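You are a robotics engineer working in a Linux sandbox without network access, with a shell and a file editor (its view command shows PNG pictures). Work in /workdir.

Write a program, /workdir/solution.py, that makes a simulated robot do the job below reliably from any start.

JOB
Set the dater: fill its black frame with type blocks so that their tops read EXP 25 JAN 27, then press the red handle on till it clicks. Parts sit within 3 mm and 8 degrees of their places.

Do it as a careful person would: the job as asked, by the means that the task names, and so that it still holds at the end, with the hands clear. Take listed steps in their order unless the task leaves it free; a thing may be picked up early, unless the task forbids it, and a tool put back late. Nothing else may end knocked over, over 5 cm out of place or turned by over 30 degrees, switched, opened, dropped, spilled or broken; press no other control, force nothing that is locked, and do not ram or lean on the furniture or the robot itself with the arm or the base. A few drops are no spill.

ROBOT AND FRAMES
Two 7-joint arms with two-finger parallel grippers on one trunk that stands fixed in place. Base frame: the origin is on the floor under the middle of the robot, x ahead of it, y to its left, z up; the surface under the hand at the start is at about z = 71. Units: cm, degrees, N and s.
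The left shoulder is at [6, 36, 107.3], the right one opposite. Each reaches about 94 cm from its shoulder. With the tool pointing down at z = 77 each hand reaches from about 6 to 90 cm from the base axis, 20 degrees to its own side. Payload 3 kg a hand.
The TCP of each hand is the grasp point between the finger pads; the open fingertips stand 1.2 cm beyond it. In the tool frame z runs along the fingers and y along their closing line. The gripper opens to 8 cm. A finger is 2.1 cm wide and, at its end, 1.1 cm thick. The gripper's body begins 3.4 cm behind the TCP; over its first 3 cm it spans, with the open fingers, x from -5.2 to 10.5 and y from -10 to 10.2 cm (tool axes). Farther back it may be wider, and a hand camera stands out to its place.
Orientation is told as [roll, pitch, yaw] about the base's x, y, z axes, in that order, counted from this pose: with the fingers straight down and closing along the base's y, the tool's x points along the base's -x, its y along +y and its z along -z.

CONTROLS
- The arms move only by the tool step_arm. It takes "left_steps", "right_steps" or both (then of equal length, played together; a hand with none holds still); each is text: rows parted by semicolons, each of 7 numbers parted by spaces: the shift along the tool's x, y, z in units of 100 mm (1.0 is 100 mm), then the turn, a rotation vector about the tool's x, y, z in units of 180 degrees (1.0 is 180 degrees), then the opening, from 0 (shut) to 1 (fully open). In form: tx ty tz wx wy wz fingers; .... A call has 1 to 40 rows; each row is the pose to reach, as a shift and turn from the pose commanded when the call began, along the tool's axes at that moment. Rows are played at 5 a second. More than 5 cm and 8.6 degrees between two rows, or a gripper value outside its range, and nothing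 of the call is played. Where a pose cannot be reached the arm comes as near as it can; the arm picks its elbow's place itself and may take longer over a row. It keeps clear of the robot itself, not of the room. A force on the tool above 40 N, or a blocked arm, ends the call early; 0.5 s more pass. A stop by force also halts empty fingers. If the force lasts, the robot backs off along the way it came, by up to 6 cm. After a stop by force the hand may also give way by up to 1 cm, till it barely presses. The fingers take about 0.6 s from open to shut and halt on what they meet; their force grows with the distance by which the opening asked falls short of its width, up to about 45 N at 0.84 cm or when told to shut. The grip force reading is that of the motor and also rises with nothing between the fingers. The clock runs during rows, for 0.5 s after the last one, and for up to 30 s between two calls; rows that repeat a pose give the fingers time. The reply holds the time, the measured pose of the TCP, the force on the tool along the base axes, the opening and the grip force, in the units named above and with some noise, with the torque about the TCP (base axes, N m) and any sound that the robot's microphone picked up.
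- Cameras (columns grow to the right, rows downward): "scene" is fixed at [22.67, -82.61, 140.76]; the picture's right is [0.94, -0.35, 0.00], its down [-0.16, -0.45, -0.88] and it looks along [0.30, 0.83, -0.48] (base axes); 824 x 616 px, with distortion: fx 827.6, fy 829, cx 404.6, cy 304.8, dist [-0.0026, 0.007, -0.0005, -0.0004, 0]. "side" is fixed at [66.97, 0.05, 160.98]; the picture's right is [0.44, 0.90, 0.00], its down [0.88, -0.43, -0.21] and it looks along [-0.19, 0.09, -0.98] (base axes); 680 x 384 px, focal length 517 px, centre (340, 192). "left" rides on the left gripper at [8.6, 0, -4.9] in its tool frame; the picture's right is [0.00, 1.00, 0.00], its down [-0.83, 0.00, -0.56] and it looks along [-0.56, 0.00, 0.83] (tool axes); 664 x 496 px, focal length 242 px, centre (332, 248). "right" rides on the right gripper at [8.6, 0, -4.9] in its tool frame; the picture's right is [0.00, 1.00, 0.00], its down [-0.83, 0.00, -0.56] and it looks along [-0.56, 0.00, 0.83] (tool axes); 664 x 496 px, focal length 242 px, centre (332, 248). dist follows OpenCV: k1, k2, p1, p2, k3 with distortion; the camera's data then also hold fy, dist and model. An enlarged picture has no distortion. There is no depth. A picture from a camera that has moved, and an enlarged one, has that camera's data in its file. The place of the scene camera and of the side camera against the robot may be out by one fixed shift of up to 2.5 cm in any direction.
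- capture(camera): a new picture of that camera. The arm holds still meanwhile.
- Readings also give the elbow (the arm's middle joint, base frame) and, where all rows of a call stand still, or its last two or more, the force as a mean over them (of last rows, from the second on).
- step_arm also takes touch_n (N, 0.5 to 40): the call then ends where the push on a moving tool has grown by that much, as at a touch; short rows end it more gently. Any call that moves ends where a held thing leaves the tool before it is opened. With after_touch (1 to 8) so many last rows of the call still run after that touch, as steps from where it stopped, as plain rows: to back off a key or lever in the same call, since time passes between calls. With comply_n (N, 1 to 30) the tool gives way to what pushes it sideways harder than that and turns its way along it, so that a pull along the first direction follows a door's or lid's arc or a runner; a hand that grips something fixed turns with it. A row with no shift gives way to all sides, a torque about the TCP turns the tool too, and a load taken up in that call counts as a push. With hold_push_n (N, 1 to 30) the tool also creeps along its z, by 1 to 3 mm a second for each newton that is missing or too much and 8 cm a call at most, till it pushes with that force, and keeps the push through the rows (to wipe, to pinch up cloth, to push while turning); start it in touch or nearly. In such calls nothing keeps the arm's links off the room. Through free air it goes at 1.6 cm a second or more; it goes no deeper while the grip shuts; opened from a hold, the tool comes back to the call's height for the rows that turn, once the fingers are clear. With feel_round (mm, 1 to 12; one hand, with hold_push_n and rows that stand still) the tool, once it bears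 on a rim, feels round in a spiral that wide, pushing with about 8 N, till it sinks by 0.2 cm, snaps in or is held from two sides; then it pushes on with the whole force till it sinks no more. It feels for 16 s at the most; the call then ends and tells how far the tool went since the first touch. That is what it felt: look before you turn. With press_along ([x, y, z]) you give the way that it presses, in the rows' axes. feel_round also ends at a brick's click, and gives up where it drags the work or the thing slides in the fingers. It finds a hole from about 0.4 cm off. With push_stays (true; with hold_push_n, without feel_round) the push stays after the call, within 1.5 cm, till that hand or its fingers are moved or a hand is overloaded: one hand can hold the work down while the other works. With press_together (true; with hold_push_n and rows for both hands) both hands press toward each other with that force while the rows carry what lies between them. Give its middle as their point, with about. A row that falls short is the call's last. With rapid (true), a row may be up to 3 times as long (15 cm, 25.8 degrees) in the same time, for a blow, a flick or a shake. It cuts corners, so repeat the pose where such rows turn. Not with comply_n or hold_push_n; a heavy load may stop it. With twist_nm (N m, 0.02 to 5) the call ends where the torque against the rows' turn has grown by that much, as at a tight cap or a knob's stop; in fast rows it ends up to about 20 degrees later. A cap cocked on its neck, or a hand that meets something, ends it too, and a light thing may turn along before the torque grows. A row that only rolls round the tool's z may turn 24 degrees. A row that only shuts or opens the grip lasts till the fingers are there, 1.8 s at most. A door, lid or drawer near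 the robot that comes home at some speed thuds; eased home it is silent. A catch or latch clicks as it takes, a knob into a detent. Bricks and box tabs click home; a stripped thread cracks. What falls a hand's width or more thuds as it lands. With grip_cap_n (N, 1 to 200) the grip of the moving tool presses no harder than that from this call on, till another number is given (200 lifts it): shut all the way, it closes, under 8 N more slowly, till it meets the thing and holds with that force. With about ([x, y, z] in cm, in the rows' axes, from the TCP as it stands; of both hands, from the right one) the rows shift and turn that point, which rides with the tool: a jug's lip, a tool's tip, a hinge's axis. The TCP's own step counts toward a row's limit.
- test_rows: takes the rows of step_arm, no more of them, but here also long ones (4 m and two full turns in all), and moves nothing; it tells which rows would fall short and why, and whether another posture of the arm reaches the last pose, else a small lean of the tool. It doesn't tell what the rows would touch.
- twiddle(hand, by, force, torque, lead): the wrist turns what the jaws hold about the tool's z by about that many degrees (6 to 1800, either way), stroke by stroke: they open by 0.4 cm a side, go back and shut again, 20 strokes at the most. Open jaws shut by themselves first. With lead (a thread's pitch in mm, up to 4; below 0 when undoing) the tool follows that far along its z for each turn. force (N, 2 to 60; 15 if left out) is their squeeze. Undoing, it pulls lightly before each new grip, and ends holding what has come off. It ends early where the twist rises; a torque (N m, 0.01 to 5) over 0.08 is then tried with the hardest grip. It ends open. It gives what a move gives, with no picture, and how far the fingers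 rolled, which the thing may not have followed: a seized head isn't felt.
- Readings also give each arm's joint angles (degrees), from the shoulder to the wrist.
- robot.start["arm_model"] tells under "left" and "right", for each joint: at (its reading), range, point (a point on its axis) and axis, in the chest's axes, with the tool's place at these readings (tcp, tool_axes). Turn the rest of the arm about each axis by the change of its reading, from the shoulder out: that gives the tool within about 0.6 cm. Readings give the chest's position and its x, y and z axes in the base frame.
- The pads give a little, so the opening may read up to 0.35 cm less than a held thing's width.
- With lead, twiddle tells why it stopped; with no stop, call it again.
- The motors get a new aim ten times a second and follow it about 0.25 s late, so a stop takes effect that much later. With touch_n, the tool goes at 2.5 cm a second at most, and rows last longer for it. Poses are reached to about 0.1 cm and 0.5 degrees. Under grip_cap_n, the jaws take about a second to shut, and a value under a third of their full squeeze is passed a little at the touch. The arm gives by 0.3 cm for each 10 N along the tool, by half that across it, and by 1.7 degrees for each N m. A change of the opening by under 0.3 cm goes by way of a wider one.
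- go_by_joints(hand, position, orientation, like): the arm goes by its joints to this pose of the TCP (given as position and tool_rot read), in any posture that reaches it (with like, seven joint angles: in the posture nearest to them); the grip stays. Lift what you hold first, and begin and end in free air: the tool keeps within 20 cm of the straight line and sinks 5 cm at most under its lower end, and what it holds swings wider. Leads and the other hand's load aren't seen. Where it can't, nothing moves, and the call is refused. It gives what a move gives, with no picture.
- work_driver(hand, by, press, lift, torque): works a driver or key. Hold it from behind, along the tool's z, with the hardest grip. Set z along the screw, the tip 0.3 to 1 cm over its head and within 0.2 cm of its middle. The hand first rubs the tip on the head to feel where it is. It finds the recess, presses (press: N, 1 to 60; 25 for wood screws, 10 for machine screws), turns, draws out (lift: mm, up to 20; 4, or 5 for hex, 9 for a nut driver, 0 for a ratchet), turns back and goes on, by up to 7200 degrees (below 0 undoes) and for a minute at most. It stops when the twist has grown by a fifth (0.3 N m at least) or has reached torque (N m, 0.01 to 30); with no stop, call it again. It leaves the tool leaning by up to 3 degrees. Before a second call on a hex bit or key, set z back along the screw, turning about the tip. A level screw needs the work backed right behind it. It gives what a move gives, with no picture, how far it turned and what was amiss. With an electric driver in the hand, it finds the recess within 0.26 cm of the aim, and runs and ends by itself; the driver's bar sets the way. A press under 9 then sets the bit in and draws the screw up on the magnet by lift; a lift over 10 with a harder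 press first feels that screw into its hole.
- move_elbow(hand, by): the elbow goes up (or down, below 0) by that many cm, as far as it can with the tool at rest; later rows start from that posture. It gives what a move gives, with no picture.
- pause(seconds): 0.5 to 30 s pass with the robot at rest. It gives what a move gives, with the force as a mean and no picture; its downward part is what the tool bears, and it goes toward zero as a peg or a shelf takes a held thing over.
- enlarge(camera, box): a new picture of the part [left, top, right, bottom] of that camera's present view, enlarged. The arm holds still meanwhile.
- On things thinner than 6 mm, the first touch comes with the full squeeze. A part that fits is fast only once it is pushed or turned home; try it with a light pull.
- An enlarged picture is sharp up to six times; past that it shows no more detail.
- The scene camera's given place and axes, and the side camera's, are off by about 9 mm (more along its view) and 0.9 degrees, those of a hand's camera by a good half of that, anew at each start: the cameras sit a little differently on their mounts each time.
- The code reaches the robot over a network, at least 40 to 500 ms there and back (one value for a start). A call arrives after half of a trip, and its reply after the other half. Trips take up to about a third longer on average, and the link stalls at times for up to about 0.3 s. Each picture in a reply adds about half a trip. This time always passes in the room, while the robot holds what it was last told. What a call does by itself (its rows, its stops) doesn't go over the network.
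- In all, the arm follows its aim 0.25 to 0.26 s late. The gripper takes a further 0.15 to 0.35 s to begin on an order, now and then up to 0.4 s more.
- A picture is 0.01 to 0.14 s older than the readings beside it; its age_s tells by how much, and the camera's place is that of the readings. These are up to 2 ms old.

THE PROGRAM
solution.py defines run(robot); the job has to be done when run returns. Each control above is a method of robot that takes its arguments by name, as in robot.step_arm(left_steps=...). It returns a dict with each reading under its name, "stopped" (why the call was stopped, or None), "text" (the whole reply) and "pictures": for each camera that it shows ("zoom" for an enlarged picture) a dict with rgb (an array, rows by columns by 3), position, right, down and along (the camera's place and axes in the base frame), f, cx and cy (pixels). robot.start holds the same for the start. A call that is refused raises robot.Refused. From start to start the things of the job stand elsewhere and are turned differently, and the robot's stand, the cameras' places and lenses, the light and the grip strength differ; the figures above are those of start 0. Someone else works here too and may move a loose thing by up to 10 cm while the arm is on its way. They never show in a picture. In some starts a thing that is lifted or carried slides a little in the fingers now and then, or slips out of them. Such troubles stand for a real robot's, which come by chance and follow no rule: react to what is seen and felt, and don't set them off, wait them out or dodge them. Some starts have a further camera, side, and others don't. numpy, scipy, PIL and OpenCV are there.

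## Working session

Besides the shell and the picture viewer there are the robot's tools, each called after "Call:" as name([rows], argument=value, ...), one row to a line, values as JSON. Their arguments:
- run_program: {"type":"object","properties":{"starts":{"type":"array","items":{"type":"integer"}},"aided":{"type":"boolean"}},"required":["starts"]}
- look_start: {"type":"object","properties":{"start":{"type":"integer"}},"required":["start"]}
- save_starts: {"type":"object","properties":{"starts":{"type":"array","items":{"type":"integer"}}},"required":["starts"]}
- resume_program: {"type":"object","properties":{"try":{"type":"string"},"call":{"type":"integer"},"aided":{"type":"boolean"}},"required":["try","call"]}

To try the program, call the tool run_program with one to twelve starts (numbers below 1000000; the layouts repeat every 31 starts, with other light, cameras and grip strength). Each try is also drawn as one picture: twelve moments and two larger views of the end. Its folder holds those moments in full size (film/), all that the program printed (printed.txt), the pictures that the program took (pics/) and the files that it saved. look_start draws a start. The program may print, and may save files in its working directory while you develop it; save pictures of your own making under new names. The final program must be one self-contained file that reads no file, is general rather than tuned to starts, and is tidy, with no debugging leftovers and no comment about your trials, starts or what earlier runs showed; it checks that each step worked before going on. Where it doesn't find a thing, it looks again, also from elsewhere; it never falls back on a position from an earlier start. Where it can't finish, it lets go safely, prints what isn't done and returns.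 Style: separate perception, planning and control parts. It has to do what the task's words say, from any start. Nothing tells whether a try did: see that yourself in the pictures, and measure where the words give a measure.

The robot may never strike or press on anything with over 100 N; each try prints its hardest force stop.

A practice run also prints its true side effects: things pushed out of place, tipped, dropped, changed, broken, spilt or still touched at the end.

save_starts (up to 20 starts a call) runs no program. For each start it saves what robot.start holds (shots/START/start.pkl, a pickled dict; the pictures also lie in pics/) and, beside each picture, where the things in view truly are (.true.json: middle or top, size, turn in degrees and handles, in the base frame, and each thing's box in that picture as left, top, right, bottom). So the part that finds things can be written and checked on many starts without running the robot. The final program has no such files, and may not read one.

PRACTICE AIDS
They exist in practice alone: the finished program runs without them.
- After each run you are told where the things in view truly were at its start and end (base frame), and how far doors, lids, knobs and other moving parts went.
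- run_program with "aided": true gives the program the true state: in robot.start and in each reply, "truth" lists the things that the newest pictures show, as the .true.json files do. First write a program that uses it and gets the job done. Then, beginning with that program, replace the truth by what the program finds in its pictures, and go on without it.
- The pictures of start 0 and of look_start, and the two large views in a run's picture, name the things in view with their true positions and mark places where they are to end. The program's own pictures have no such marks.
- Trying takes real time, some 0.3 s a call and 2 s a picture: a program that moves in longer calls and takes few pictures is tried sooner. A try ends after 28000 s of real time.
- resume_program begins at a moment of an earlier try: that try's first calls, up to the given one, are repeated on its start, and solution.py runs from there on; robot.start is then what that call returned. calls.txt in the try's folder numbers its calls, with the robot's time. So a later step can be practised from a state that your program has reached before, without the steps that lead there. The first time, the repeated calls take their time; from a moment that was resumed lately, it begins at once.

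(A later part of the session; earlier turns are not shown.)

```bash
cd /workdir && ls && ls src dev && wc -l src/*.py && cat dev/build.py dev/ed.py dev/hooks.py dev/x_drop.py
```

```text
dev
pics
runs
shots
solution.py
src
start0
dev:
G.pkl
ba.pkl
brief.py
build.py
col0.py
col1.py
collect.py
ed.py
exp_base.py
hooks.py
layouts.py
m_scene.png
m_side.png
mkglyph.py
mont.py
pics.py
poly.py
reach.py
rect.py
rectified.pkl
sheet.py
sight0.pkl
sight10.pkl
sight11.pkl
sight15.pkl
sight2.pkl
sight20.pkl
sight7.pkl
sight9.pkl
sol.py
summ.py
t1.png
t2.png
t_avg.py
t_ba.py
t_dbg.py
t_dim.py
t_dim2.py
t_flat.py
t_follow.py
t_fr.py
t_hold.py
t_labels.py
t_lie.py
t_miss.py
t_plan.py
t_q.py
t_res.py
t_shapes.py
t_single.py
t_size.py
t_why.py
tile.py
x_drop.py
x_support.py

src:
a_geo.py
b_things.py
c_labels.py
d_shapes.py
e_scene.py
f_plan.py
g_control.py
glyphs.txt
h_lookout.py
i_job.py
  110 src/a_geo.py
   66 src/b_things.py
  310 src/c_labels.py
  164 src/d_shapes.py
  144 src/e_scene.py
  421 src/f_plan.py
  176 src/g_control.py
  201 src/h_lookout.py
  206 src/i_job.py
 1798 total
import glob,sys
def text():
    s=''.join(open(f).read() for f in sorted(glob.glob('/workdir/src/[a-z]_*.py')))
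    return s.replace('#GLYPHS#\n',open('/workdir/src/glyphs.txt').read())
def module():
    import types; open('/workdir/dev/sol.py','w').write(text()); sys.path.insert(0,'/workdir/dev'); import sol; return sol
if __name__=='__main__':
    s=text()
    if len(sys.argv)>1: s+=''.join(open(f).read() for f in sys.argv[1:])
    open('/workdir/solution.py','w').write(s); compile(s,'solution.py','exec'); print(len(s.split('\n')),'lines')
def sub(f,a,b,n=1):
    f='/workdir/src/'+f; s=open(f).read(); assert a in s,(f,a); open(f,'w').write(s.replace(a,b,n))
def between(f,a,b,new):
    f='/workdir/src/'+f; s=open(f).read(); i=s.index(a); j=s.index(b,i+1) if b else len(s); open(f,'w').write(s[:i]+new+s[j:])


# ---------------- development hooks ----------------
import pickle as _pk, time as _tm, traceback as _tb
np.set_printoptions(precision=2, suppress=True, linewidth=200)
_OUT = open('log.txt', 'w'); _ST = {'t': 0, 'truth': [], 'n': 0}; _PICS = []
_N = {'exp': 'EXP', 'two': '2', 'five': '5', 'jan': 'JAN', 'seven': '7', 'one': '1', 'jun': 'JUN', 'three': '3'}
def _log(*a): print('%6.1f' % _ST['t'], *a, file=_OUT, flush=True)
def _p(T): return '[%.2f %.2f %.2f | %.1f t%.1f]' % (*T[:3, 3], yaw_and_lean(T[:3, :3])[0], tilt_of(T))
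def _tp(T): return '[%.2f %.2f %.2f | %.1f l%.1f]' % (*T[:3, 3], yaw_and_lean(T[:3, :3] @ TOOL_DOWN)[0], lean_of(T))
def _true(name, pose):
    c = pose[:3, 3] + pose[:3, 2] * (1.2 if name == HANDLE else -1.5)
    T = [t for t in _ST['truth'] if (t['name'] == 'dater handle' if name == HANDLE else _N.get(t['name'].split()[0]) == name)]
    if not T: return ''
    t = min(T, key=lambda t: np.linalg.norm(c - t['centre']))
    return ' err%s yaw%.1f tilt %s' % (c - t['centre'], wrap(heading(pose[:3, 0]) - t['yaw']), t['tilt'])
class _Robot:
    def __init__(s, r): s.r = r; s.start = r.start; s.Refused = r.Refused
    def __getattr__(s, k):
        def f(**kw):
            r = getattr(s.r, k)(**kw); _ST['n'] += 1
            _ST['t'] = r.get('time', _ST['t'])
            if k in ('capture', 'enlarge'):
                _ST['truth'] = r.get('truth') or []; _ST['pic'] = _ST['n']
            if k == 'test_rows' and 'every row is in reach' not in r['text']: _log('   TEST', r['text'][:300].replace('\n', ' / '))
            if k == 'step_arm':
                ex = [l[:110] for l in r['text'].split('\n') if l and not l.startswith(('left', 'right', 'chest', 'time', 'stops so far'))]
                if 'passed its limit' in r['text']: _log('!! FORCE STOP #%d' % _ST['n'])
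                h = 'left' if 'left_steps' in kw else 'right'
                _ST['q'] = r[h + '_joint angles']; _ST['text'] = ex
                if ex or 'hold_push_n' in kw: _log('   #%d' % _ST['n'], {a: b for a, b in kw.items() if 'steps' not in a and a != 'press_along'}, r[h + '_position'], r[h + '_wrist_force'], r[h + '_finger_gap'], ex)
            return r
        return f
def _wrap(cls, name, before=None, after=None):
    old = getattr(cls, name)
    def new(self, *a, **k):
        if before: _log(before(self, *a, **k))
        try: r = old(self, *a, **k)
        except (Setback, Dropped, Unfinished) as e:
            if not hasattr(e, 'said'): e.said = 1; _log('!!', type(e).__name__, e, 'in', name)
            raise
        if after: _log(after(self, r, *a, **k))
        return r
    setattr(cls, name, new)
_pl = Arm.play
def _play(s, poses, *a, **k):
    r = _pl(s, poses, *a, **k)
    if not r and not s.stopped and 'hold_push_n' not in k: _log('!! short #%d' % _ST['n'], _tp(poses[-1]), _tp(s.pose), len(poses), _ST['q'], _ST['text'][-1:])
    return r
Arm.play = _play
_wrap(Arm, 'play'); _wrap(Arm, 'travel'); _wrap(Arm, 'glide'); _wrap(Job, 'pick'); _wrap(Job, 'fit'); _wrap(Job, 'put_down')
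_wrap(Arm, 'grip', after=lambda s, r, h, *a: '  grip %s gap %.2f at %s' % (h.name, s.gap, _tp(s.pose)))
_wrap(Lookout, 'calibrate', after=lambda s, r, *a: 'calibrated %s doubt %.3f mount %s %s z %s' % (s.arm.side, s.arm.mount.doubt, s.arm.mount.error[:3, 3], turn_vector(s.arm.mount.error[:3, :3]), np.array([b.pose[2, 3] for b in r])))
_wrap(Lookout, 'first_survey', after=lambda s, r: 'table %.2f frame %s\n' % (s.scene.table, _p(s.scene.frame)) + '\n'.join('       %s %s res %.0f' % (b.name, _p(b.pose), b.resolution) for b in s.scene.parts))
_wrap(Lookout, 'glance', after=lambda s, r, p: '  glance#%d %s %s %s res %.0f%s' % (_ST['pic'], p.name, 'seen' if r else 'MISSED', _p(p.pose), p.resolution, _true(p.name, p.pose)))
_wrap(Lookout, 'search', before=lambda s, n, p: '!! search %s near %s' % (n, p), after=lambda s, r, n, p: '   found#%d %s' % (_ST['pic'], [_p(b.pose) for b in s.scene.named(n)]))
_wrap(Lookout, 'measure_frame', after=lambda s, r, g: 'measure_frame#%d %s %s' % (_ST['pic'], r, r and _p(s.scene.frame)))
_wrap(Lookout, 'read_row', after=lambda s, r: 'row %s %s' % (r, [np.round((np.linalg.inv(s.scene.seat(k)) @ s.scene.seated(k).pose)[:3, 3], 2).tolist() for k in range(6) if s.scene.seated(k)]))
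_ch = Lookout.check_hold
def _check(s):
    h = s.arm.hold; old = h.pose; _ch(s); d = h.pose @ np.linalg.inv(old)
    _log('  hold#%d' % _ST['pic'], 'MISSED' if h.pose is old else 'moved %s %s' % (h.pose[:3, 3] - old[:3, 3], turn_vector(d[:3, :3]).round(1)), _p(s.arm.held_pose()), _true(h.part.name, s.arm.held_pose()))
Lookout.check_hold = _check
_wrap(Job, 'bring', before=lambda s, k: '== %s %s' % (name_for(k), k))
_wrap(Job, 'plan', after=lambda s, r, p, k: '  plan %s cost %.1f %s open %.1f tool %s grasp %s goal %s' % ('final' if r.final else 'STOPOVER', r.cost, 'fitter' if r.reach is s.fitter.reach else 'HELPER', r.opening, _tp(p.pose @ r.grasp), r.grasp[:3, 3], _p(r.goal)))
_wrap(Job, 'sink_block', before=lambda s, seat: '  touch at %s' % (np.linalg.inv(seat) @ s.arm.held_pose())[:3, 3], after=lambda s, r, seat: '  in %s %s' % (r if r else 'NO!!', (np.linalg.inv(seat) @ s.arm.held_pose())[:3, 3]))
_wrap(Job, 'press_handle', before=lambda s, seat: '  touch at %s' % (np.linalg.inv(seat) @ s.arm.held_pose())[:3, 3], after=lambda s, r, seat: '  on %s heard %s %s' % (r if r else 'NO!!', s.arm.clicked, (np.linalg.inv(seat) @ s.arm.held_pose())[:3, 3]))
_run = run
def run(robot):
    t0 = _tm.time()
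    try: _run(_Robot(robot))
    except Exception: _log('!! CRASH', _tb.format_exc()); raise
    _log('end calls', _ST['n'], 'real %.0f cpu %.0f' % (_tm.time() - t0, _tm.process_time()))


# ---- sabotage: lets parts fall on the way ----
_carry = Job.carry; _SAB = {'done': set(), 'rng': None}
DROPS, LEANS, HANDLE_P = 3, (0, 25, 35, 45), 0.0
def _sab_carry(s, tool):
    arm = s.arm; part = arm.hold.part
    if _SAB['rng'] is None: _SAB['rng'] = np.random.default_rng(int(abs(s.scene.frame[0, 3] * 1e4)))
    rng = _SAB['rng']
    if id(part) not in _SAB['done'] and not _SAB.get('busy') and distance(tool, arm.pose) > 6:
        _SAB['done'].add(id(part)); _SAB.setdefault('keep', []).append(part)
        if (rng.random() < HANDLE_P and not _SAB.get('h')) if part.name == HANDLE else (_SAB.get('n', 0) < DROPS and _SAB.get('last') != _SAB.get('pocket')):
            _SAB['n'] = _SAB.get('n', 0) + 1; _SAB['last'] = _SAB.get('pocket'); _SAB['h'] = part.name == HANDLE
            floor = s.scene.floor(part); arm.rise(floor)
            route = arm.reach.route(arm.aim, tool, arm.points(), floor, CARRY_STEP); i = int(rng.uniform(0.1, 1.0) * len(route))
            lean = 0 if part.name == HANDLE else rng.choice(LEANS); at = route[i]
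            for _ in range(10):
                T = make_pose(turn(lean * direction(rng.uniform(0, 360))) @ at[:3, :3], at[:3, 3])
                if arm.reach.cost(raised(T, arm.points(), floor)) < 1: break
            else: T = at
            with suppress(Setback): arm.travel(T, floor)
            _log('!! SABOTAGE lean', lean, _p(arm.held_pose()))
            arm.hold = None; arm.set_opening(5.0)
            raise Dropped('sabotage')
    _carry(s, tool)
Job.carry = _sab_carry
_bring = Job.bring
def _sab_bring(s, pocket):
    _SAB['pocket'] = name_for(pocket), pocket; _bring(s, pocket)
Job.bring = _sab_bring
_search = Lookout.search
def _sab_search(s, name, place):
    s.arm.picture()
    _log('   TRUE', [(t['centre'], t['yaw'], t['tilt']) for t in _ST['truth'] if (t['name'] == 'dater handle' if name == HANDLE else _N.get(t['name'].split()[0]) == name)])
    _search(s, name, place)
Lookout.search = _sab_search
```

View /workdir/dev/t1.png

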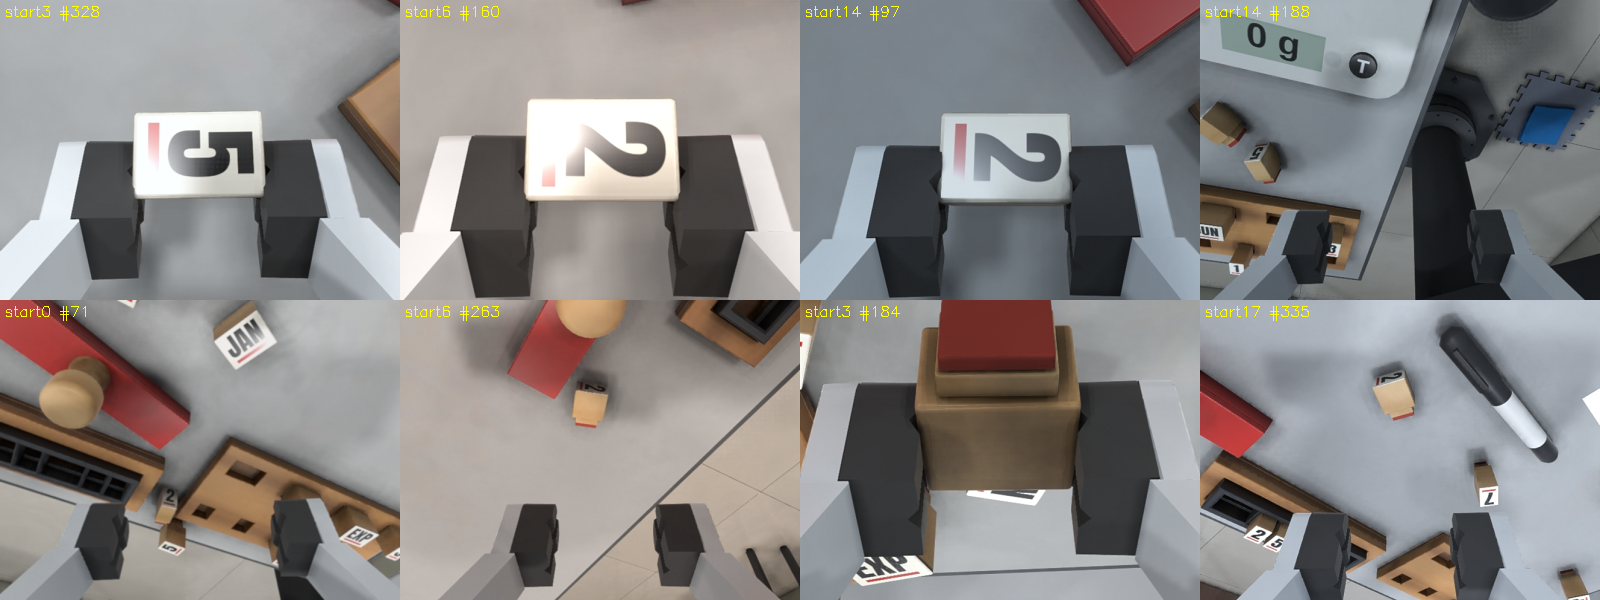

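```bash
cd /workdir && cat src/a_geo.py src/b_things.py src/c_labels.py
```

```text
"""Set the dater: fill its frame with EXP 25 JAN 27, then press the handle on.

Units are cm, degrees and N. A pose is a 4 x 4 matrix in the base frame.
"""
from contextlib import suppress
from dataclasses import dataclass
from functools import lru_cache
from itertools import product

import cv2
import numpy as np
from scipy import ndimage
from scipy.optimize import least_squares
from scipy.spatial.transform import Rotation

# ======================================================================================
# Geometry
# ======================================================================================

UP = np.array([0.0, 0.0, 1.0])
TOOL_DOWN = np.diag([-1.0, 1.0, -1.0])


def turn(vector):
    """The rotation matrix of a rotation vector."""
    return Rotation.from_rotvec(vector, degrees=True).as_matrix()


def turn_vector(rot):
    return Rotation.from_matrix(rot).as_rotvec(degrees=True)


def make_pose(rot=np.eye(3), position=(0, 0, 0)):
    pose = np.eye(4)
    pose[:3, :3], pose[:3, 3] = rot, position
    return pose


def level_pose(position, yaw):
    return make_pose(turn(UP * yaw), position)


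def small_pose(six):
    """The pose of a shift and a rotation vector."""
    return make_pose(turn(six[3:]), six[:3])


def shifted(pose, shift):
    return make_pose(pose[:3, :3], pose[:3, 3] + shift)


def place_points(pose, points):
    return np.asarray(points, float) @ pose[:3, :3].T + pose[:3, 3]


def unit(vector):
    return vector / np.maximum(np.linalg.norm(vector, axis=-1, keepdims=True), 1e-9)


def wrap(angle):
    return (angle + 180.0) % 360.0 - 180.0


def heading(vector):
    return np.degrees(np.arctan2(vector[..., 1], vector[..., 0]))


def direction(yaw):
    return turn(UP * yaw)[:, 0]


def tilt_of(pose):
    return np.degrees(np.arccos(np.clip(pose[..., 2, 2], -1, 1)))


def distance(a, b):
    return np.linalg.norm(a[:3, 3] - b[:3, 3])


def angle_between(a, b):
    return np.linalg.norm(turn_vector(a[:3, :3].T @ b[:3, :3]))


def is_near(a, b, shift, angle):
    return distance(a, b) < shift and angle_between(a, b) < angle


def halfway(a, b):
    step = np.linalg.inv(a) @ b
    return a @ make_pose(turn(turn_vector(step[:3, :3]) / 2), step[:3, 3] / 2)


def same_way_round(pose, like):
    """The pose, turned end for end if that makes it more like the other one."""
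    return pose if pose[:3, 0] @ like[:3, 0] >= 0 else pose @ level_pose((0, 0, 0), 180)


def yaw_and_lean(rot):
    """Splits a rotation into a turn about the vertical and a lean after it."""
    lean = unit(np.cross(UP, rot[:, 2])) * tilt_of(rot)
    return heading((turn(-lean) @ rot)[:, 0]), lean


def tool_pose(position, yaw, lean=(0, 0, 0)):
    return make_pose(turn(lean) @ turn(UP * yaw) @ TOOL_DOWN, position)


def box_corners(low, high):
    return np.array(list(product(*zip(low, high))), float)


# ======================================================================================
# The parts. A pose is that of the middle of the top face: x along the text, z up.
# ======================================================================================

TABLE_GUESS = 71.0
BLOCK_DEPTH, BLOCK_HEIGHT, BLOCK_BODY = 2.2, 3.0, 2.2
BAR_Y, BAR_THICKNESS = -0.75, 0.186

FRAME_SIZE = (14.44, 3.41, 0.9)
FRAME_TOP = 2.47  # over the table
REST_SIZE = (17.3, 5.9, 1.6)
DIVIDERS = np.array([-3.6, -1.8, 0.0, 3.2, 5.0])
POCKETS = (("EXP", -5.2), ("2", -2.7), ("5", -0.9), ("JAN", 1.6), ("2", 4.1), ("7", 5.9))
SEATED_BLOCK = 1.12  # the top of a seated block over the frame's top

HANDLE_SIZE = (14.47, 3.33, 1.6)
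KNOB_RADIUS, KNOB_HEIGHT = 1.45, 4.0
SEATED_HANDLE = 1.63  # the red top of the seated handle over the frame's top

# The outlines of the type on the blocks' tops, in tenths of a millimetre.
#GLYPHS#


def block_width(text):
    return 2.8 if len(text) > 1 else 1.4


def bar_length(width):
    return 2.02 if width > 2 else 1.02


HANDLE = "handle"


def name_for(pocket):
    """The name of the part for a pocket; with no pocket, the handle."""
    return HANDLE if pocket is None else POCKETS[pocket][0]


@dataclass(eq=False)
class Part:
    """A type block, named by its text, or the handle, where it is believed to be."""

    name: str
    pose: np.ndarray
    resolution: float = 0.0  # of the picture that the pose comes from

    def solids(self):
        """The corners of the boxes that it is made of, in its own axes."""
        if self.name == HANDLE:
            radius = KNOB_RADIUS
            return [slab(HANDLE_SIZE),
                    box_corners((-radius, -radius, 0), (radius, radius, KNOB_HEIGHT))]
        width = block_width(self.name)
        return [slab((width, BLOCK_DEPTH, BLOCK_BODY)),
                slab((width - 0.4, BLOCK_DEPTH - 0.6, BLOCK_HEIGHT))]

    def corners(self):
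        return np.vstack(self.solids())


def slab(size):
    """The corners of a box that hangs from the middle of its top face."""
    return box_corners((-size[0] / 2, -size[1] / 2, -size[2]), (size[0] / 2, size[1] / 2, 0))


# ======================================================================================
# Perception
# ======================================================================================


class Mount:
    """How a hand camera truly sits, as against the place that its pictures tell."""

    def __init__(self):
        self.error = np.eye(4)
        self.doubt = np.inf  # in cm


class View:
    """One picture of a hand camera."""

    def __init__(self, picture, mount):
        self.rgb = np.asarray(picture["rgb"], np.float32)
        self.mount = mount
        axes = np.column_stack([picture["right"], picture["down"], picture["along"]])
        self.told = make_pose(Rotation.from_matrix(axes).as_matrix(), picture["position"])
        self.f = float(picture["f"])
        self.centre = np.array([picture["cx"], picture["cy"]], float) - 0.5
        self.size = np.array(self.rgb.shape[1::-1])
        self.lens = np.array([[self.f, 0, self.centre[0]], [0, self.f, self.centre[1]], [0, 0, 1]])
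        self.grey = np.ascontiguousarray(self.rgb[..., 1])

    @property
    def pose(self):
        return self.told @ self.mount.error

    def project(self, points):
        pose = self.pose
        local = (np.asarray(points) - pose[:3, 3]) @ pose[:3, :3]
        return self.f * local[..., :2] / np.maximum(local[..., 2:], 1e-3) + self.centre

    def holds(self, pixels, margin=0):
        return np.all((pixels >= margin) & (pixels <= self.size - 1 - margin), axis=-1)

    def on_plane(self, pixels, height):
        """The points at this height that these pixels show."""
        pose = self.pose
        flat = (np.asarray(pixels, float) - self.centre) / self.f
        rays = flat @ pose[:3, :2].T + pose[:3, 2]
        return pose[:3, 3] + rays * (height - pose[2, 3]) / np.minimum(rays[..., 2:], -1e-3)

    def redness(self):
        red, green, blue = cv2.split(cv2.GaussianBlur(self.rgb, (0, 0), 0.7))
        return (red - 2 * green + blue) / (red + green + blue + 30)

    def brownness(self):
        red, _, blue = cv2.split(cv2.GaussianBlur(self.rgb, (0, 0), 0.7))
        return (red - blue) / (red + blue + 30)


def sample(image, pixels):
    pixels = np.asarray(pixels, np.float32)
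    return cv2.remap(image, pixels, None, cv2.INTER_LINEAR, borderMode=cv2.BORDER_REPLICATE)


def through(homography, points):
    mapped = points @ homography[:, :2].T + homography[:, 2]
    return mapped[..., :2] / mapped[..., 2:]


def standardised(rows):
    return unit(rows - rows.mean(axis=-1, keepdims=True))


# ---- Type blocks ---------------------------------------------------------------------

PIXELS_PER_GRAIN = 6
BETWEEN_PADS = 1.7  # the depth of a held label that the pads never hide


@dataclass
class Sighting:
    """A block's top in one picture: its text and the pixels of its key points."""

    view: View
    text: str
    pixels: np.ndarray
    weights: np.ndarray
    misfit: float

    def residuals(self, pose):
        """How badly this pose of the block explains the sighting, in standard errors."""
        seen = self.view.project(place_points(pose, key_points(self.text)))
        return self.weights @ (seen - self.pixels).ravel()

    @property
    def resolution(self):
        """Pixels to the cm, in the direction that has the fewest; less if glare spoils them."""
        points = key_points(self.text)[:, :2]
        linear = np.linalg.lstsq(points - points.mean(0), self.pixels, rcond=None)[0]
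        return np.linalg.svd(linear)[1][-1] * (1.0 if self.misfit < 0.13 else 0.3)


def key_points(text):
    x = bar_length(block_width(text)) / 2
    return np.array([[-x, 0.9, 0], [x, 0.9, 0], [x, -0.85, 0], [-x, -0.85, 0]])


@lru_cache(None)
def label_grid(width, step):
    x, y = int((width / 2 - 0.08) / step), int((BLOCK_DEPTH / 2 - 0.08) / step)
    return np.stack(np.meshgrid(np.arange(-x, x + 1), np.arange(-y, y + 1)), axis=-1) * step


@lru_cache(None)
def label_print(text, step, blur):
    """The type and the red bar on the label's grid, each from 0 to 1."""
    half = bar_length(block_width(text)) / 2
    low, high = BAR_Y - BAR_THICKNESS / 2, BAR_Y + BAR_THICKNESS / 2
    bar = [np.array([[-half, low], [half, low], [half, high], [-half, high]])]
    glyph = [np.array([pair.split(",") for pair in outline.split()], float) / 100
             for outline in GLYPHS[text].split("/")]
    layers = []
    for outlines in (glyph, bar):
        canvas = np.zeros((800, 800), np.uint8)
        cv2.fillPoly(canvas, [np.int32(np.round((line * 200 + 400) * 16)) for line in outlines],
                     1, shift=4)
        soft = cv2.GaussianBlur(np.float32(canvas), (0, 0), blur * 200)
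        layers.append(sample(soft, label_grid(block_width(text), step) * 200 + 400))
    return layers


@lru_cache(None)
def slant_trials(width):
    """Maps from a label to the axes of its bar, for all the slants it may be seen at."""
    maps = np.array([[[1, ratio * shear, -BAR_Y * ratio * shear],
                      [0, ratio, -BAR_Y * ratio], [0, 0, 1]]
                     for ratio in np.geomspace(0.33, 2.7, 19)
                     for shear in np.linspace(-1.3, 1.3, 23)])
    points = label_grid(width, 0.1).reshape(-1, 2)
    return maps, np.array([through(each, points) for each in maps])


def red_bars(view):
    """The middle and the length, as a vector, of each narrow red patch."""
    redness = view.redness()
    redness -= np.clip(np.median(redness), -0.03, 0.03)
    bars = []
    for level in (0.12, 0.06, 0.22):
        _, patches, stats, middles = cv2.connectedComponentsWithStats(np.uint8(redness > level))
        areas = stats[:, cv2.CC_STAT_AREA]
        for index in [i for i in np.argsort(-areas) if i > 0 and 12 <= areas[i] < 12000][:30]:
            spread, axes = np.linalg.eigh(np.cov(np.nonzero(patches == index)[::-1]))
            span, middle = axes[:, 1] * np.sqrt(12 * spread[1]), middles[index]
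            length = np.linalg.norm(span)
            known = any(np.linalg.norm(middle - other) < 0.1 * length
                        and abs(np.linalg.norm(reach) / length - 1) < 0.1 for other, reach in bars)
            if spread[1] > 2.5 * spread[0] and not known:
                bars.append((middle, span))
    return bars


def smoothed(grey, homography, blur):
    """The picture, blurred by about that many cm of the label."""
    scale = np.sqrt(abs(np.linalg.det(homography[:2, :2]))) / abs(homography[2, 2])
    return cv2.GaussianBlur(grey, (0, 0), float(np.clip(scale * blur, 0.3, 12)))


def guess_labels(grey, middle, span):
    """The likeliest texts above a red bar, each with a rough map into the picture."""
    best = {}
    for width, sign in product((1.4, 2.8), (1, -1)):
        x = sign * span / bar_length(width)
        bar_axes = np.array([[x[0], x[1], middle[0]], [x[1], -x[0], middle[1]], [0, 0, 1]])
        maps, points = slant_trials(width)
        seen = standardised(sample(smoothed(grey, bar_axes, 0.05), through(bar_axes, points)))
        for text in (text for text in GLYPHS if block_width(text) == width):
            scores = seen @ standardised(-sum(label_print(text, 0.1, 0.07)).ravel())
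            if scores.max() > best.get(text, (0.55,))[0]:
                best[text] = scores.max(), bar_axes @ maps[scores.argmax()]
    ranked = sorted(best, key=lambda text: -best[text][0])
    return [(text, best[text][1]) for text in ranked[:3]]


def align_label(grey, text, homography, step, blur, freedoms, depth):
    """Fits the print to the picture, allowing for uneven light, shaded rims and blur.

    Only a strip of that depth along the text counts.
    Returns the map from label to picture, the share of the contrast left unexplained
    and the spread of the map's entries.
    """
    grid = label_grid(block_width(text), step)
    strip = np.abs(grid[:, 0, 1]) < depth / 2
    grid, glyph, bar = (each[strip] for each in (grid, *label_print(text, step, blur)))
    dy, dx = np.gradient(glyph + bar, step)
    (dxy, dxx), dyy = np.gradient(dx, step), np.gradient(dy, step, axis=0)
    x, y = grid[..., 0], grid[..., 1]
    radial = dx * x + dy * y
    rims = [np.exp((side - side.max()) / 0.08) * along ** power
            for side, along in ((x, y), (-x, y), (y, x), (-y, x)) for power in range(3)]
    light = [np.ones_like(x), x, y, x * x, x * y, y * y] + rims
    paint = [glyph, bar, glyph * x, glyph * y, bar * x, dxx, dxy, dyy, np.hypot(dx, dy)]
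    motion = [dx * x, dx * y, dx, dy * x, dy * y, dy, -radial * x, -radial * y][:freedoms]
    terms = np.stack(paint + light + motion, axis=-1).reshape(x.size, -1)
    solver = np.linalg.pinv(terms)
    image = smoothed(grey, homography, 0.8 * blur)
    for _ in range(12):
        seen = sample(image, through(homography, grid)).ravel()
        weights = solver @ seen
        if weights[0] > -3:
            return homography, np.inf, None
        change = np.zeros(9)
        change[:freedoms] = weights[-freedoms:] / weights[0]
        size = np.abs(change).max()
        change *= min(1.0, 0.15 / max(size, 1e-9))
        homography = homography @ np.linalg.inv(np.eye(3) + change.reshape(3, 3))
        if size < 3e-4:
            break
    printed = terms[:, :len(paint)] @ weights[:len(paint)]
    noise = np.std(seen - terms @ weights)
    spread = solver[-freedoms:] * PIXELS_PER_GRAIN * noise / weights[0]
    return homography, noise / np.std(printed) + size, spread


def make_sighting(view, text, homography, misfit, spread):
    points = key_points(text)[:, :2]
    pixels = through(homography, points)
    nudged = [through(homography @ (np.eye(3) + nudge.reshape(3, 3)), points)
              for nudge in 1e-5 * np.eye(9)[:8]]
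    errors = (np.array(nudged) - pixels).reshape(8, 8).T / 1e-5 @ spread
    covariance = errors @ errors.T + 0.3 ** 2 * np.tile(np.eye(2), (4, 4)) + 0.05 ** 2 * np.eye(8)
    return Sighting(view, text, pixels, np.linalg.inv(np.linalg.cholesky(covariance)), misfit)


def fit_label(view, text, homography, tolerance, depth=BLOCK_DEPTH):
    """The sighting of this text, from a rough map into the picture, or None."""
    homography, misfit, _ = align_label(view.grey, text, homography, 0.07, 0.09, 6, depth)
    if misfit < 0.65:
        homography, misfit, spread = align_label(view.grey, text, homography, 0.03, 0.05, 8, depth)
        if misfit < tolerance and view.holds(through(homography, key_points(text)[:, :2]), 2).all():
            return make_sighting(view, text, homography, misfit, spread)
    return None


def read_labels(view):
    """All the block tops that a picture shows."""
    found = []
    for middle, span in red_bars(view):
        if all(cv2.pointPolygonTest(np.float32(each.pixels), tuple(middle), True) < -2
               for each in found):
            trials = [fit_label(view, text, homography, 0.25)
                      for text, homography in guess_labels(view.grey, middle, span)]
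            found += sorted(filter(None, trials), key=lambda each: each.misfit)[:1]
    return found


def follow_label(view, text, pose):
    """The sighting of a block that is expected close to this pose, or None."""
    step, slack = 0.05, 34
    homography = view.lens @ (np.linalg.inv(view.pose) @ pose)[:3, [0, 1, 3]]
    printed = -sum(label_print(text, step, 0.07))
    rows, columns = np.array(printed.shape) // 2 + slack
    grid = np.stack(np.meshgrid(np.arange(-columns, columns + 1), np.arange(-rows, rows + 1)), -1)
    seen = sample(smoothed(view.grey, homography, 0.05), through(homography, grid * step))
    scores = cv2.matchTemplate(*(image - cv2.GaussianBlur(image, (0, 0), 5)
                                 for image in (np.log(seen + 10), printed)), cv2.TM_CCOEFF_NORMED)
    peaks = np.argwhere(scores == ndimage.maximum_filter(scores, 7))
    for y, x in (peaks[np.argsort(-scores[tuple(peaks.T)])[:5]] - slack) * step:
        start = homography @ [[1, 0, x], [0, 1, y], [0, 0, 1]]
        sighting = fit_label(view, text, start, 0.3, BETWEEN_PADS)
        if sighting:
            return sighting
    return None


def label_pose(sighting, likely_up=UP):
    """The pose of a block from one sighting of its top."""
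    view, points = sighting.view, key_points(sighting.text)
    _, turns, shifts, _ = cv2.solvePnPGeneric(points, sighting.pixels, view.lens, None,
                                              flags=cv2.SOLVEPNP_IPPE)
    fits = []
    for rvec, shift in zip(turns, shifts):
        start = view.pose @ make_pose(cv2.Rodrigues(rvec)[0], shift.ravel())

        def residuals(six):
            pose = start @ small_pose(six)
            lean = pose[:3, 2] - likely_up
            return np.r_[sighting.residuals(pose), 3 * lean / np.sqrt(lean @ lean + 0.03)]

        fit = least_squares(residuals, np.zeros(6), method="lm")
        fits.append((fit.cost, start @ small_pose(fit.x)))
    return min(fits, key=lambda fit: fit[0])[1]



def held_label_pose(view, text, expected, closing_line):
    """The pose of a block between the pads, or None. They let it slide down, and little else."""
    followed = follow_label(view, text, expected)
    for sighting in [followed] if followed else read_labels(view):
        pose = label_pose(sighting, expected[:3, 2])
        if sighting.text == text and is_near(pose, expected, 1.5, 50):
            break
    else:
        return None
    if not is_near(pose, expected, 1.2, 9):
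        return pose
    across = unit(np.cross(closing_line, UP))
    axes = make_pose(np.c_[across, closing_line, np.cross(across, closing_line)], expected[:3, 3])

    def moved(six):
        return axes @ small_pose(six * (0.12, 0.05, 0.4, 0.6, 2.0, 0.6)) @ np.linalg.inv(axes) @ expected

    return moved(least_squares(lambda six: np.r_[0.5 * sighting.residuals(moved(six)), six],
                               np.zeros(6), method="lm").x)
```

```bash
cd /workdir && cat src/d_shapes.py src/e_scene.py
```

```text
# ---- Frame and handle ----------------------------------------------------------------

LEVEL_LEEWAY = (3, 3, 0.01, 0.05, 0.05, 20)
FREE_LEEWAY = (3, 3, 1, 4, 4, 20)
HELD_LEEWAY = (0.1, 0.1, 0.1, 1, 1, 8)
HANDLE_AGREES = 0.5


def plane_grid(middle, reach, step, height):
    """A level square of points; x grows along the columns, y along the rows."""
    ticks = np.arange(-reach, reach + step / 2, step)
    x, y = np.meshgrid(ticks + middle[0], ticks + middle[1])
    return np.stack([x, y, np.full_like(x, height)], axis=-1)


def find_oblong(view, inside, around, size, middle, reach, height):
    """The level oblong that best has the one look inside and the other around it."""
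    step = 0.3
    grid = plane_grid(middle, reach + 9, step, height)
    pixels = view.project(grid)
    inside, around = (np.float32((np.clip(sample(look, pixels), 0, 1) - 0.5) * view.holds(pixels))
                      for look in (inside, around))
    patch = plane_grid((0, 0), 9, step, 0)
    best = (-1.0, None)
    for yaw in range(0, 180, 3):
        beyond = (np.abs(patch @ turn(UP * yaw))[..., :2] - np.array(size[:2]) / 2).max(axis=-1)
        core, ring = np.float32(beyond < 0), np.float32((beyond > 0.2) & (beyond < 1.1))
        scores = (cv2.matchTemplate(inside, core / core.sum(), cv2.TM_CCORR)
                  + cv2.matchTemplate(around, ring / ring.sum(), cv2.TM_CCORR))
        if scores.max() > best[0]:
            row, column = np.add(np.unravel_index(scores.argmax(), scores.shape), len(patch) // 2)
            best = scores.max(), level_pose(grid[row, column], yaw)
    return best


def silhouette(view, pose, size):
    """Points along the outline of a box, in its own axes, and the edges' directions."""
    half = np.array(size) / 2
    eye = place_points(np.linalg.inv(pose), view.pose[:3, 3]) + UP * half[2]
    points, edges = [], []
    for axis, signs in product(range(3), product((1, -1), repeat=2)):
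        across = [other for other in range(3) if other != axis]
        if np.count_nonzero(eye[across] * signs > half[across]) == 1:
            line = np.zeros((int(np.clip(size[axis] * 6, 6, 36)), 3))
            line[:, axis] = np.linspace(0.2 - half[axis], half[axis] - 0.2, len(line))
            line[:, across] = half[across] * signs
            points.extend(line - UP * half[2])
            edges.extend([np.eye(3)[axis]] * len(line))
    return np.array(points), np.array(edges)


def fit_outline(view, look, pose, size, leeway, reaches):
    """Moves a box till its outline lies where the look drops off.

    leeway tells how far it may be off in each of its six freedoms. Returns the pose and
    the share of the outline that agrees.
    """
    start, six = pose, np.zeros(6)
    for reach in reaches:
        points, edges = silhouette(view, pose, size)
        pixels = view.project(place_points(pose, points))
        along = unit(view.project(place_points(pose, points + 0.1 * edges)) - pixels)
        normals = along[:, ::-1] * [1, -1]
        normals *= np.sign(np.sum(normals * (pixels - pixels.mean(axis=0)), axis=1))[:, None]
        scale = view.f / distance(view.pose, pose)
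        offsets = np.arange(-reach * scale - 3, reach * scale + 3, 0.25)
        profiles = sample(look, pixels[:, None] + normals[:, None] * offsets[:, None])
        drop = -ndimage.gaussian_filter1d(np.clip(profiles, 0, 1), 5, axis=1, order=1)
        found = offsets[drop.argmax(axis=1)]
        used = (drop.max(axis=1) > 0.012) & view.holds(pixels, 3)
        if used.sum() < 20:
            return pose, 0.0
        targets = pixels + normals * found[:, None]

        def misses(six):
            seen = view.project(place_points(start @ small_pose(six), points))
            return np.sum((seen - targets) * normals, axis=1)[used] / scale

        def residuals(six):
            miss = misses(six) / (0.02 + 0.15 * reach)
            return np.r_[np.sign(miss) * np.sqrt(np.log1p(miss ** 2)), six / leeway]

        six = least_squares(residuals, six).x
        pose = start @ small_pose(six)
    return pose, np.count_nonzero(np.abs(misses(six)) < 0.04 + 1.0 / scale) / len(points)


def spot_frame(view, middle, reach, table):
    """A score and a rough pose of the dark frame in its wooden rest."""
    brown = view.brownness()
    dark = 2.2 - 3.2 * view.rgb[..., 0] / np.percentile(view.rgb[..., 0], 70)
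    return find_oblong(view, dark, 5 * brown, FRAME_SIZE, middle, reach, table + FRAME_TOP - 0.4)


def measure_frame(view, middle, table):
    """The frame's pose from a picture taken right above it, or None."""
    brown = view.brownness()
    score, pose = find_oblong(view, 1 - 5 * brown, 5 * brown, FRAME_SIZE, middle, 4,
                              table + FRAME_TOP)
    if score < 0.25:
        return None
    leeway = np.array([3, 3, 1, 0.01, 0.01, 10])
    pose, agreed = fit_outline(view, 1 - 3.5 * brown, pose, FRAME_SIZE, leeway, (0.45, 0.3, 0.15))
    if agreed < 0.6:
        return None
    x = np.arange(-6.5, 6.5, 0.02)
    strip = np.stack(np.broadcast_arrays(x, np.linspace(-0.7, 0.7, 15)[:, None], 0), axis=-1)
    colour = np.log(sample(view.rgb, view.project(place_points(pose, strip))).mean(axis=0) + 10)
    ridges = np.abs(ndimage.gaussian_filter1d(colour[:, 2], 3, order=2))
    drawn = np.abs(x[:, None] - DIVIDERS).min(axis=1) < 0.3
    flipped = ridges[drawn[::-1] & ~drawn].mean() > ridges[drawn & ~drawn[::-1]].mean()
    return pose @ level_pose((0, 0, 0), 180) if flipped else pose


def fit_handle(view, guess, leeway):
    """The handle's pose, starting from a guess at it, and the share of its outline that agrees."""
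    look, best = 4 * view.redness(), (guess, 0.0)
    for twist in (0, 12, -12, 25, -25):
        fit = fit_outline(view, look, guess @ level_pose((0, 0, 0), twist), HANDLE_SIZE,
                          np.array(leeway), (1.5, 0.8, 0.4, 0.15))
        best = max(best, fit, key=lambda each: each[1])
        if best[1] > 0.7:
            break
    return best


def find_handle(view, middle, reach, heights):
    """The handle's pose, level at one of these heights if that fits about as well, or None."""
    red = 5 * view.redness() - 0.1
    best, most = None, 0.0
    for height in heights:
        score, guess = find_oblong(view, red, 1 - red, HANDLE_SIZE, middle, reach, height - 0.3)
        if score > 0.3:
            for leeway, handicap in ((LEVEL_LEEWAY, 0.0), (FREE_LEEWAY, 0.18)):
                pose, agreed = fit_handle(view, shifted(guess, 0.3 * UP), leeway)
                if agreed > max(HANDLE_AGREES, most + handicap):
                    best, most = pose, agreed - handicap
    return best


# ---- The table -----------------------------------------------------------------------


def bare_table(view, grid, seeds):
    """Where on the grid the picture shows the plain surface that most seeds lie on."""
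    pixels = view.project(grid)
    rgb = np.log(cv2.GaussianBlur(sample(view.rgb, pixels), (0, 0), 1.0) + 8)
    light = rgb.mean(axis=-1)
    tint = rgb - light[..., None]
    slope = np.hypot(*np.gradient(light, grid[0, 1, 0] - grid[0, 0, 0]))
    seen = view.holds(pixels, 3)
    smooth = seen & (slope < 0.11)
    grey = seeds & smooth & (np.linalg.norm(tint, axis=-1) < 0.2)
    if grey.sum() < 30:
        return np.zeros_like(seen)
    alike = seen & (np.linalg.norm(tint - np.median(tint[grey], axis=0), axis=-1) < 0.05)
    patches, _ = ndimage.label(ndimage.binary_opening(smooth & alike, iterations=2))
    votes = np.bincount(patches[grey], minlength=2)
    table = patches == 1 + votes[1:].argmax()
    cells, nearest = ndimage.distance_transform_edt(~table, return_indices=True)
    shade = light - light[tuple(nearest)]
    return alike & (cells < 5) & (shade > -0.5) & (shade < 0.06)


# ---- What is known of the scene ------------------------------------------------------

WORK_MIDDLE, WORK_REACH, FLOOR_CELL = (65.0, 0.0), 45.0, 0.25
CLOSE_LOOK = 25.0  # pixels to the cm
HEADROOM = 1.0


def calibrate(mount, sightings):
    """Finds how the camera sits from blocks seen in several poses; returns those blocks."""
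    groups = []
    for sighting in sorted(sightings, key=lambda each: -each.resolution):
        pose = label_pose(sighting)
        for part, members in groups:
            if part.name == sighting.text and distance(part.pose, pose) < 2.5:
                members.append(sighting)
                break
        else:
            groups.append((Part(sighting.text, pose, sighting.resolution), [sighting]))
    groups = [(part, members) for part, members in groups
              if any(angle_between(each.view.told, members[0].view.told) > 15 for each in members)]

    def residuals(values):
        mount.error = small_pose(values[:6])
        misses = [values[:6] / 0.6]
        for (part, members), six in zip(groups, values[6:].reshape(-1, 6)):
            pose = part.pose @ small_pose(six)
            misses.extend(each.residuals(pose) for each in members)
        return np.concatenate(misses)

    values = np.zeros(6 + 6 * len(groups))
    for loss, scale in (("soft_l1", 10.0), ("cauchy", 2.5)):
        fit = least_squares(residuals, values, loss=loss, f_scale=scale, x_scale="jac", max_nfev=40)
        values = fit.x
    mount.error = small_pose(values[:6])
    mount.doubt = np.sqrt(np.diag(np.linalg.pinv(fit.jac.T @ fit.jac))[:3].sum())
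    for (part, _), six in zip(groups, values[6:].reshape(-1, 6)):
        part.pose = part.pose @ small_pose(six)
    return [part for part, _ in groups]


class Scene:
    """The table, the frame and the parts that are not in a hand, as they were last seen."""

    def __init__(self):
        self.table = TABLE_GUESS
        self.frame = None
        self.parts = []
        self.bare = np.zeros(self.floor_grid().shape[:2], bool)

    def floor_grid(self):
        return plane_grid(WORK_MIDDLE, WORK_REACH, FLOOR_CELL, self.table)

    def named(self, name):
        return [part for part in self.parts if part.name == name]

    def forget(self, part):
        self.parts = [other for other in self.parts if other is not part]

    def note_frame(self, pose):
        """Takes in the frame's pose; the first one also tells the table's height."""
        if self.frame is None:
            self.table, self.frame = pose[2, 3] - FRAME_TOP, pose
        self.frame = same_way_round(pose, self.frame)

    def note_blocks(self, sightings):
        """Takes in the sightings of one picture and returns the blocks they belong to."""
        seen = []
        for sighting in sightings:
            pose = label_pose(sighting)
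            if tilt_of(pose) < 30 and sighting.resolution < CLOSE_LOOK:
                height = np.clip(pose[2, 3] - self.table, BLOCK_HEIGHT, BLOCK_HEIGHT + 0.6)
                pixel = sighting.view.project(pose[:3, 3])
                pose[:3, 3] = sighting.view.on_plane(pixel, self.table + height)
            alike = [block for block in self.named(sighting.text)
                     if block not in seen and distance(block.pose, pose) < 2.5]
            block = min(alike, key=lambda each: distance(each.pose, pose), default=None)
            if block is None:
                block = Part(sighting.text, pose)
                self.parts.append(block)
            if sighting.resolution > min(0.7 * block.resolution, CLOSE_LOOK):
                block.pose, block.resolution = pose, sighting.resolution
            seen.append(block)
        return seen

    def note_handle(self, view, middle, reach):
        """Takes in the handle if the picture shows it that near to a place; tells whether."""
        heights = self.table + HANDLE_SIZE[2], self.seat(None)[2, 3]
        pose = find_handle(view, middle, reach, heights)
        if pose is not None:
            if not self.named(HANDLE):
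                self.parts.append(Part(HANDLE, pose))
            handle, = self.named(HANDLE)
            handle.pose = same_way_round(pose, handle.pose)
        return pose is not None

    def note_bare_table(self, views):
        grid = self.floor_grid()
        seeds = np.zeros_like(self.bare)
        for pose in [part.pose for part in self.parts] + [self.frame]:
            seeds |= np.linalg.norm(grid[..., :2] - pose[:2, 3], axis=-1) < 6
        self.bare = np.zeros_like(seeds)
        for view in views:
            self.bare |= bare_table(view, grid, seeds)

    def note_clutter(self, place):
        self.bare &= np.linalg.norm((self.floor_grid() - place)[..., :2], axis=-1) > 3

    def seat(self, pocket):
        """The pose that the block of this pocket is to end in; with no pocket, the handle."""
        if pocket is None:
            return self.frame @ make_pose(position=(0, 0, SEATED_HANDLE))
        return self.frame @ make_pose(position=(POCKETS[pocket][1], 0, SEATED_BLOCK))

    def seated(self, pocket):
        """The right part for this seat, if it sits in it."""
        seat = self.seat(pocket)
        for part in self.named(name_for(pocket)):
            pose = same_way_round(part.pose, seat) if pocket is None else part.pose
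            if is_near(pose, seat, 0.28, 6):
                return part
        return None

    def loose(self, pocket):
        """The nearest part that belongs in this seat and is not in a seat yet."""
        placed = [self.seated(each) for each in range(len(POCKETS))]
        return min((part for part in self.named(name_for(pocket)) if part not in placed),
                   key=lambda part: distance(part.pose, self.seat(pocket)), default=None)

    def floor(self, held=None):
        """The height that a hand, and what it holds, travels above."""
        tops = [place_points(part.pose, part.corners())[:, 2].max() for part in self.parts]
        if held is None or held.name != HANDLE:
            tops.append(self.table + HANDLE_SIZE[2] + KNOB_HEIGHT)
        return max(tops + [self.table + FRAME_TOP + SEATED_BLOCK]) + HEADROOM

    def search_places(self, first):
        """Places among the things of the job, in the order in which to search them."""
        things = np.array([pose[:3, 3] for pose in [self.frame] + [p.pose for p in self.parts]])
        first = np.r_[(things.mean(axis=0) if first is None else first)[:2], self.table + 2]
        places = plane_grid(first, 52, 13, self.table + 2).reshape(-1, 3)
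        places = [place for place in places if np.allclose(place, first)
                  or np.linalg.norm(things - place, axis=1).min() < 15]
        return sorted(places, key=lambda place: np.linalg.norm(place - first))
```

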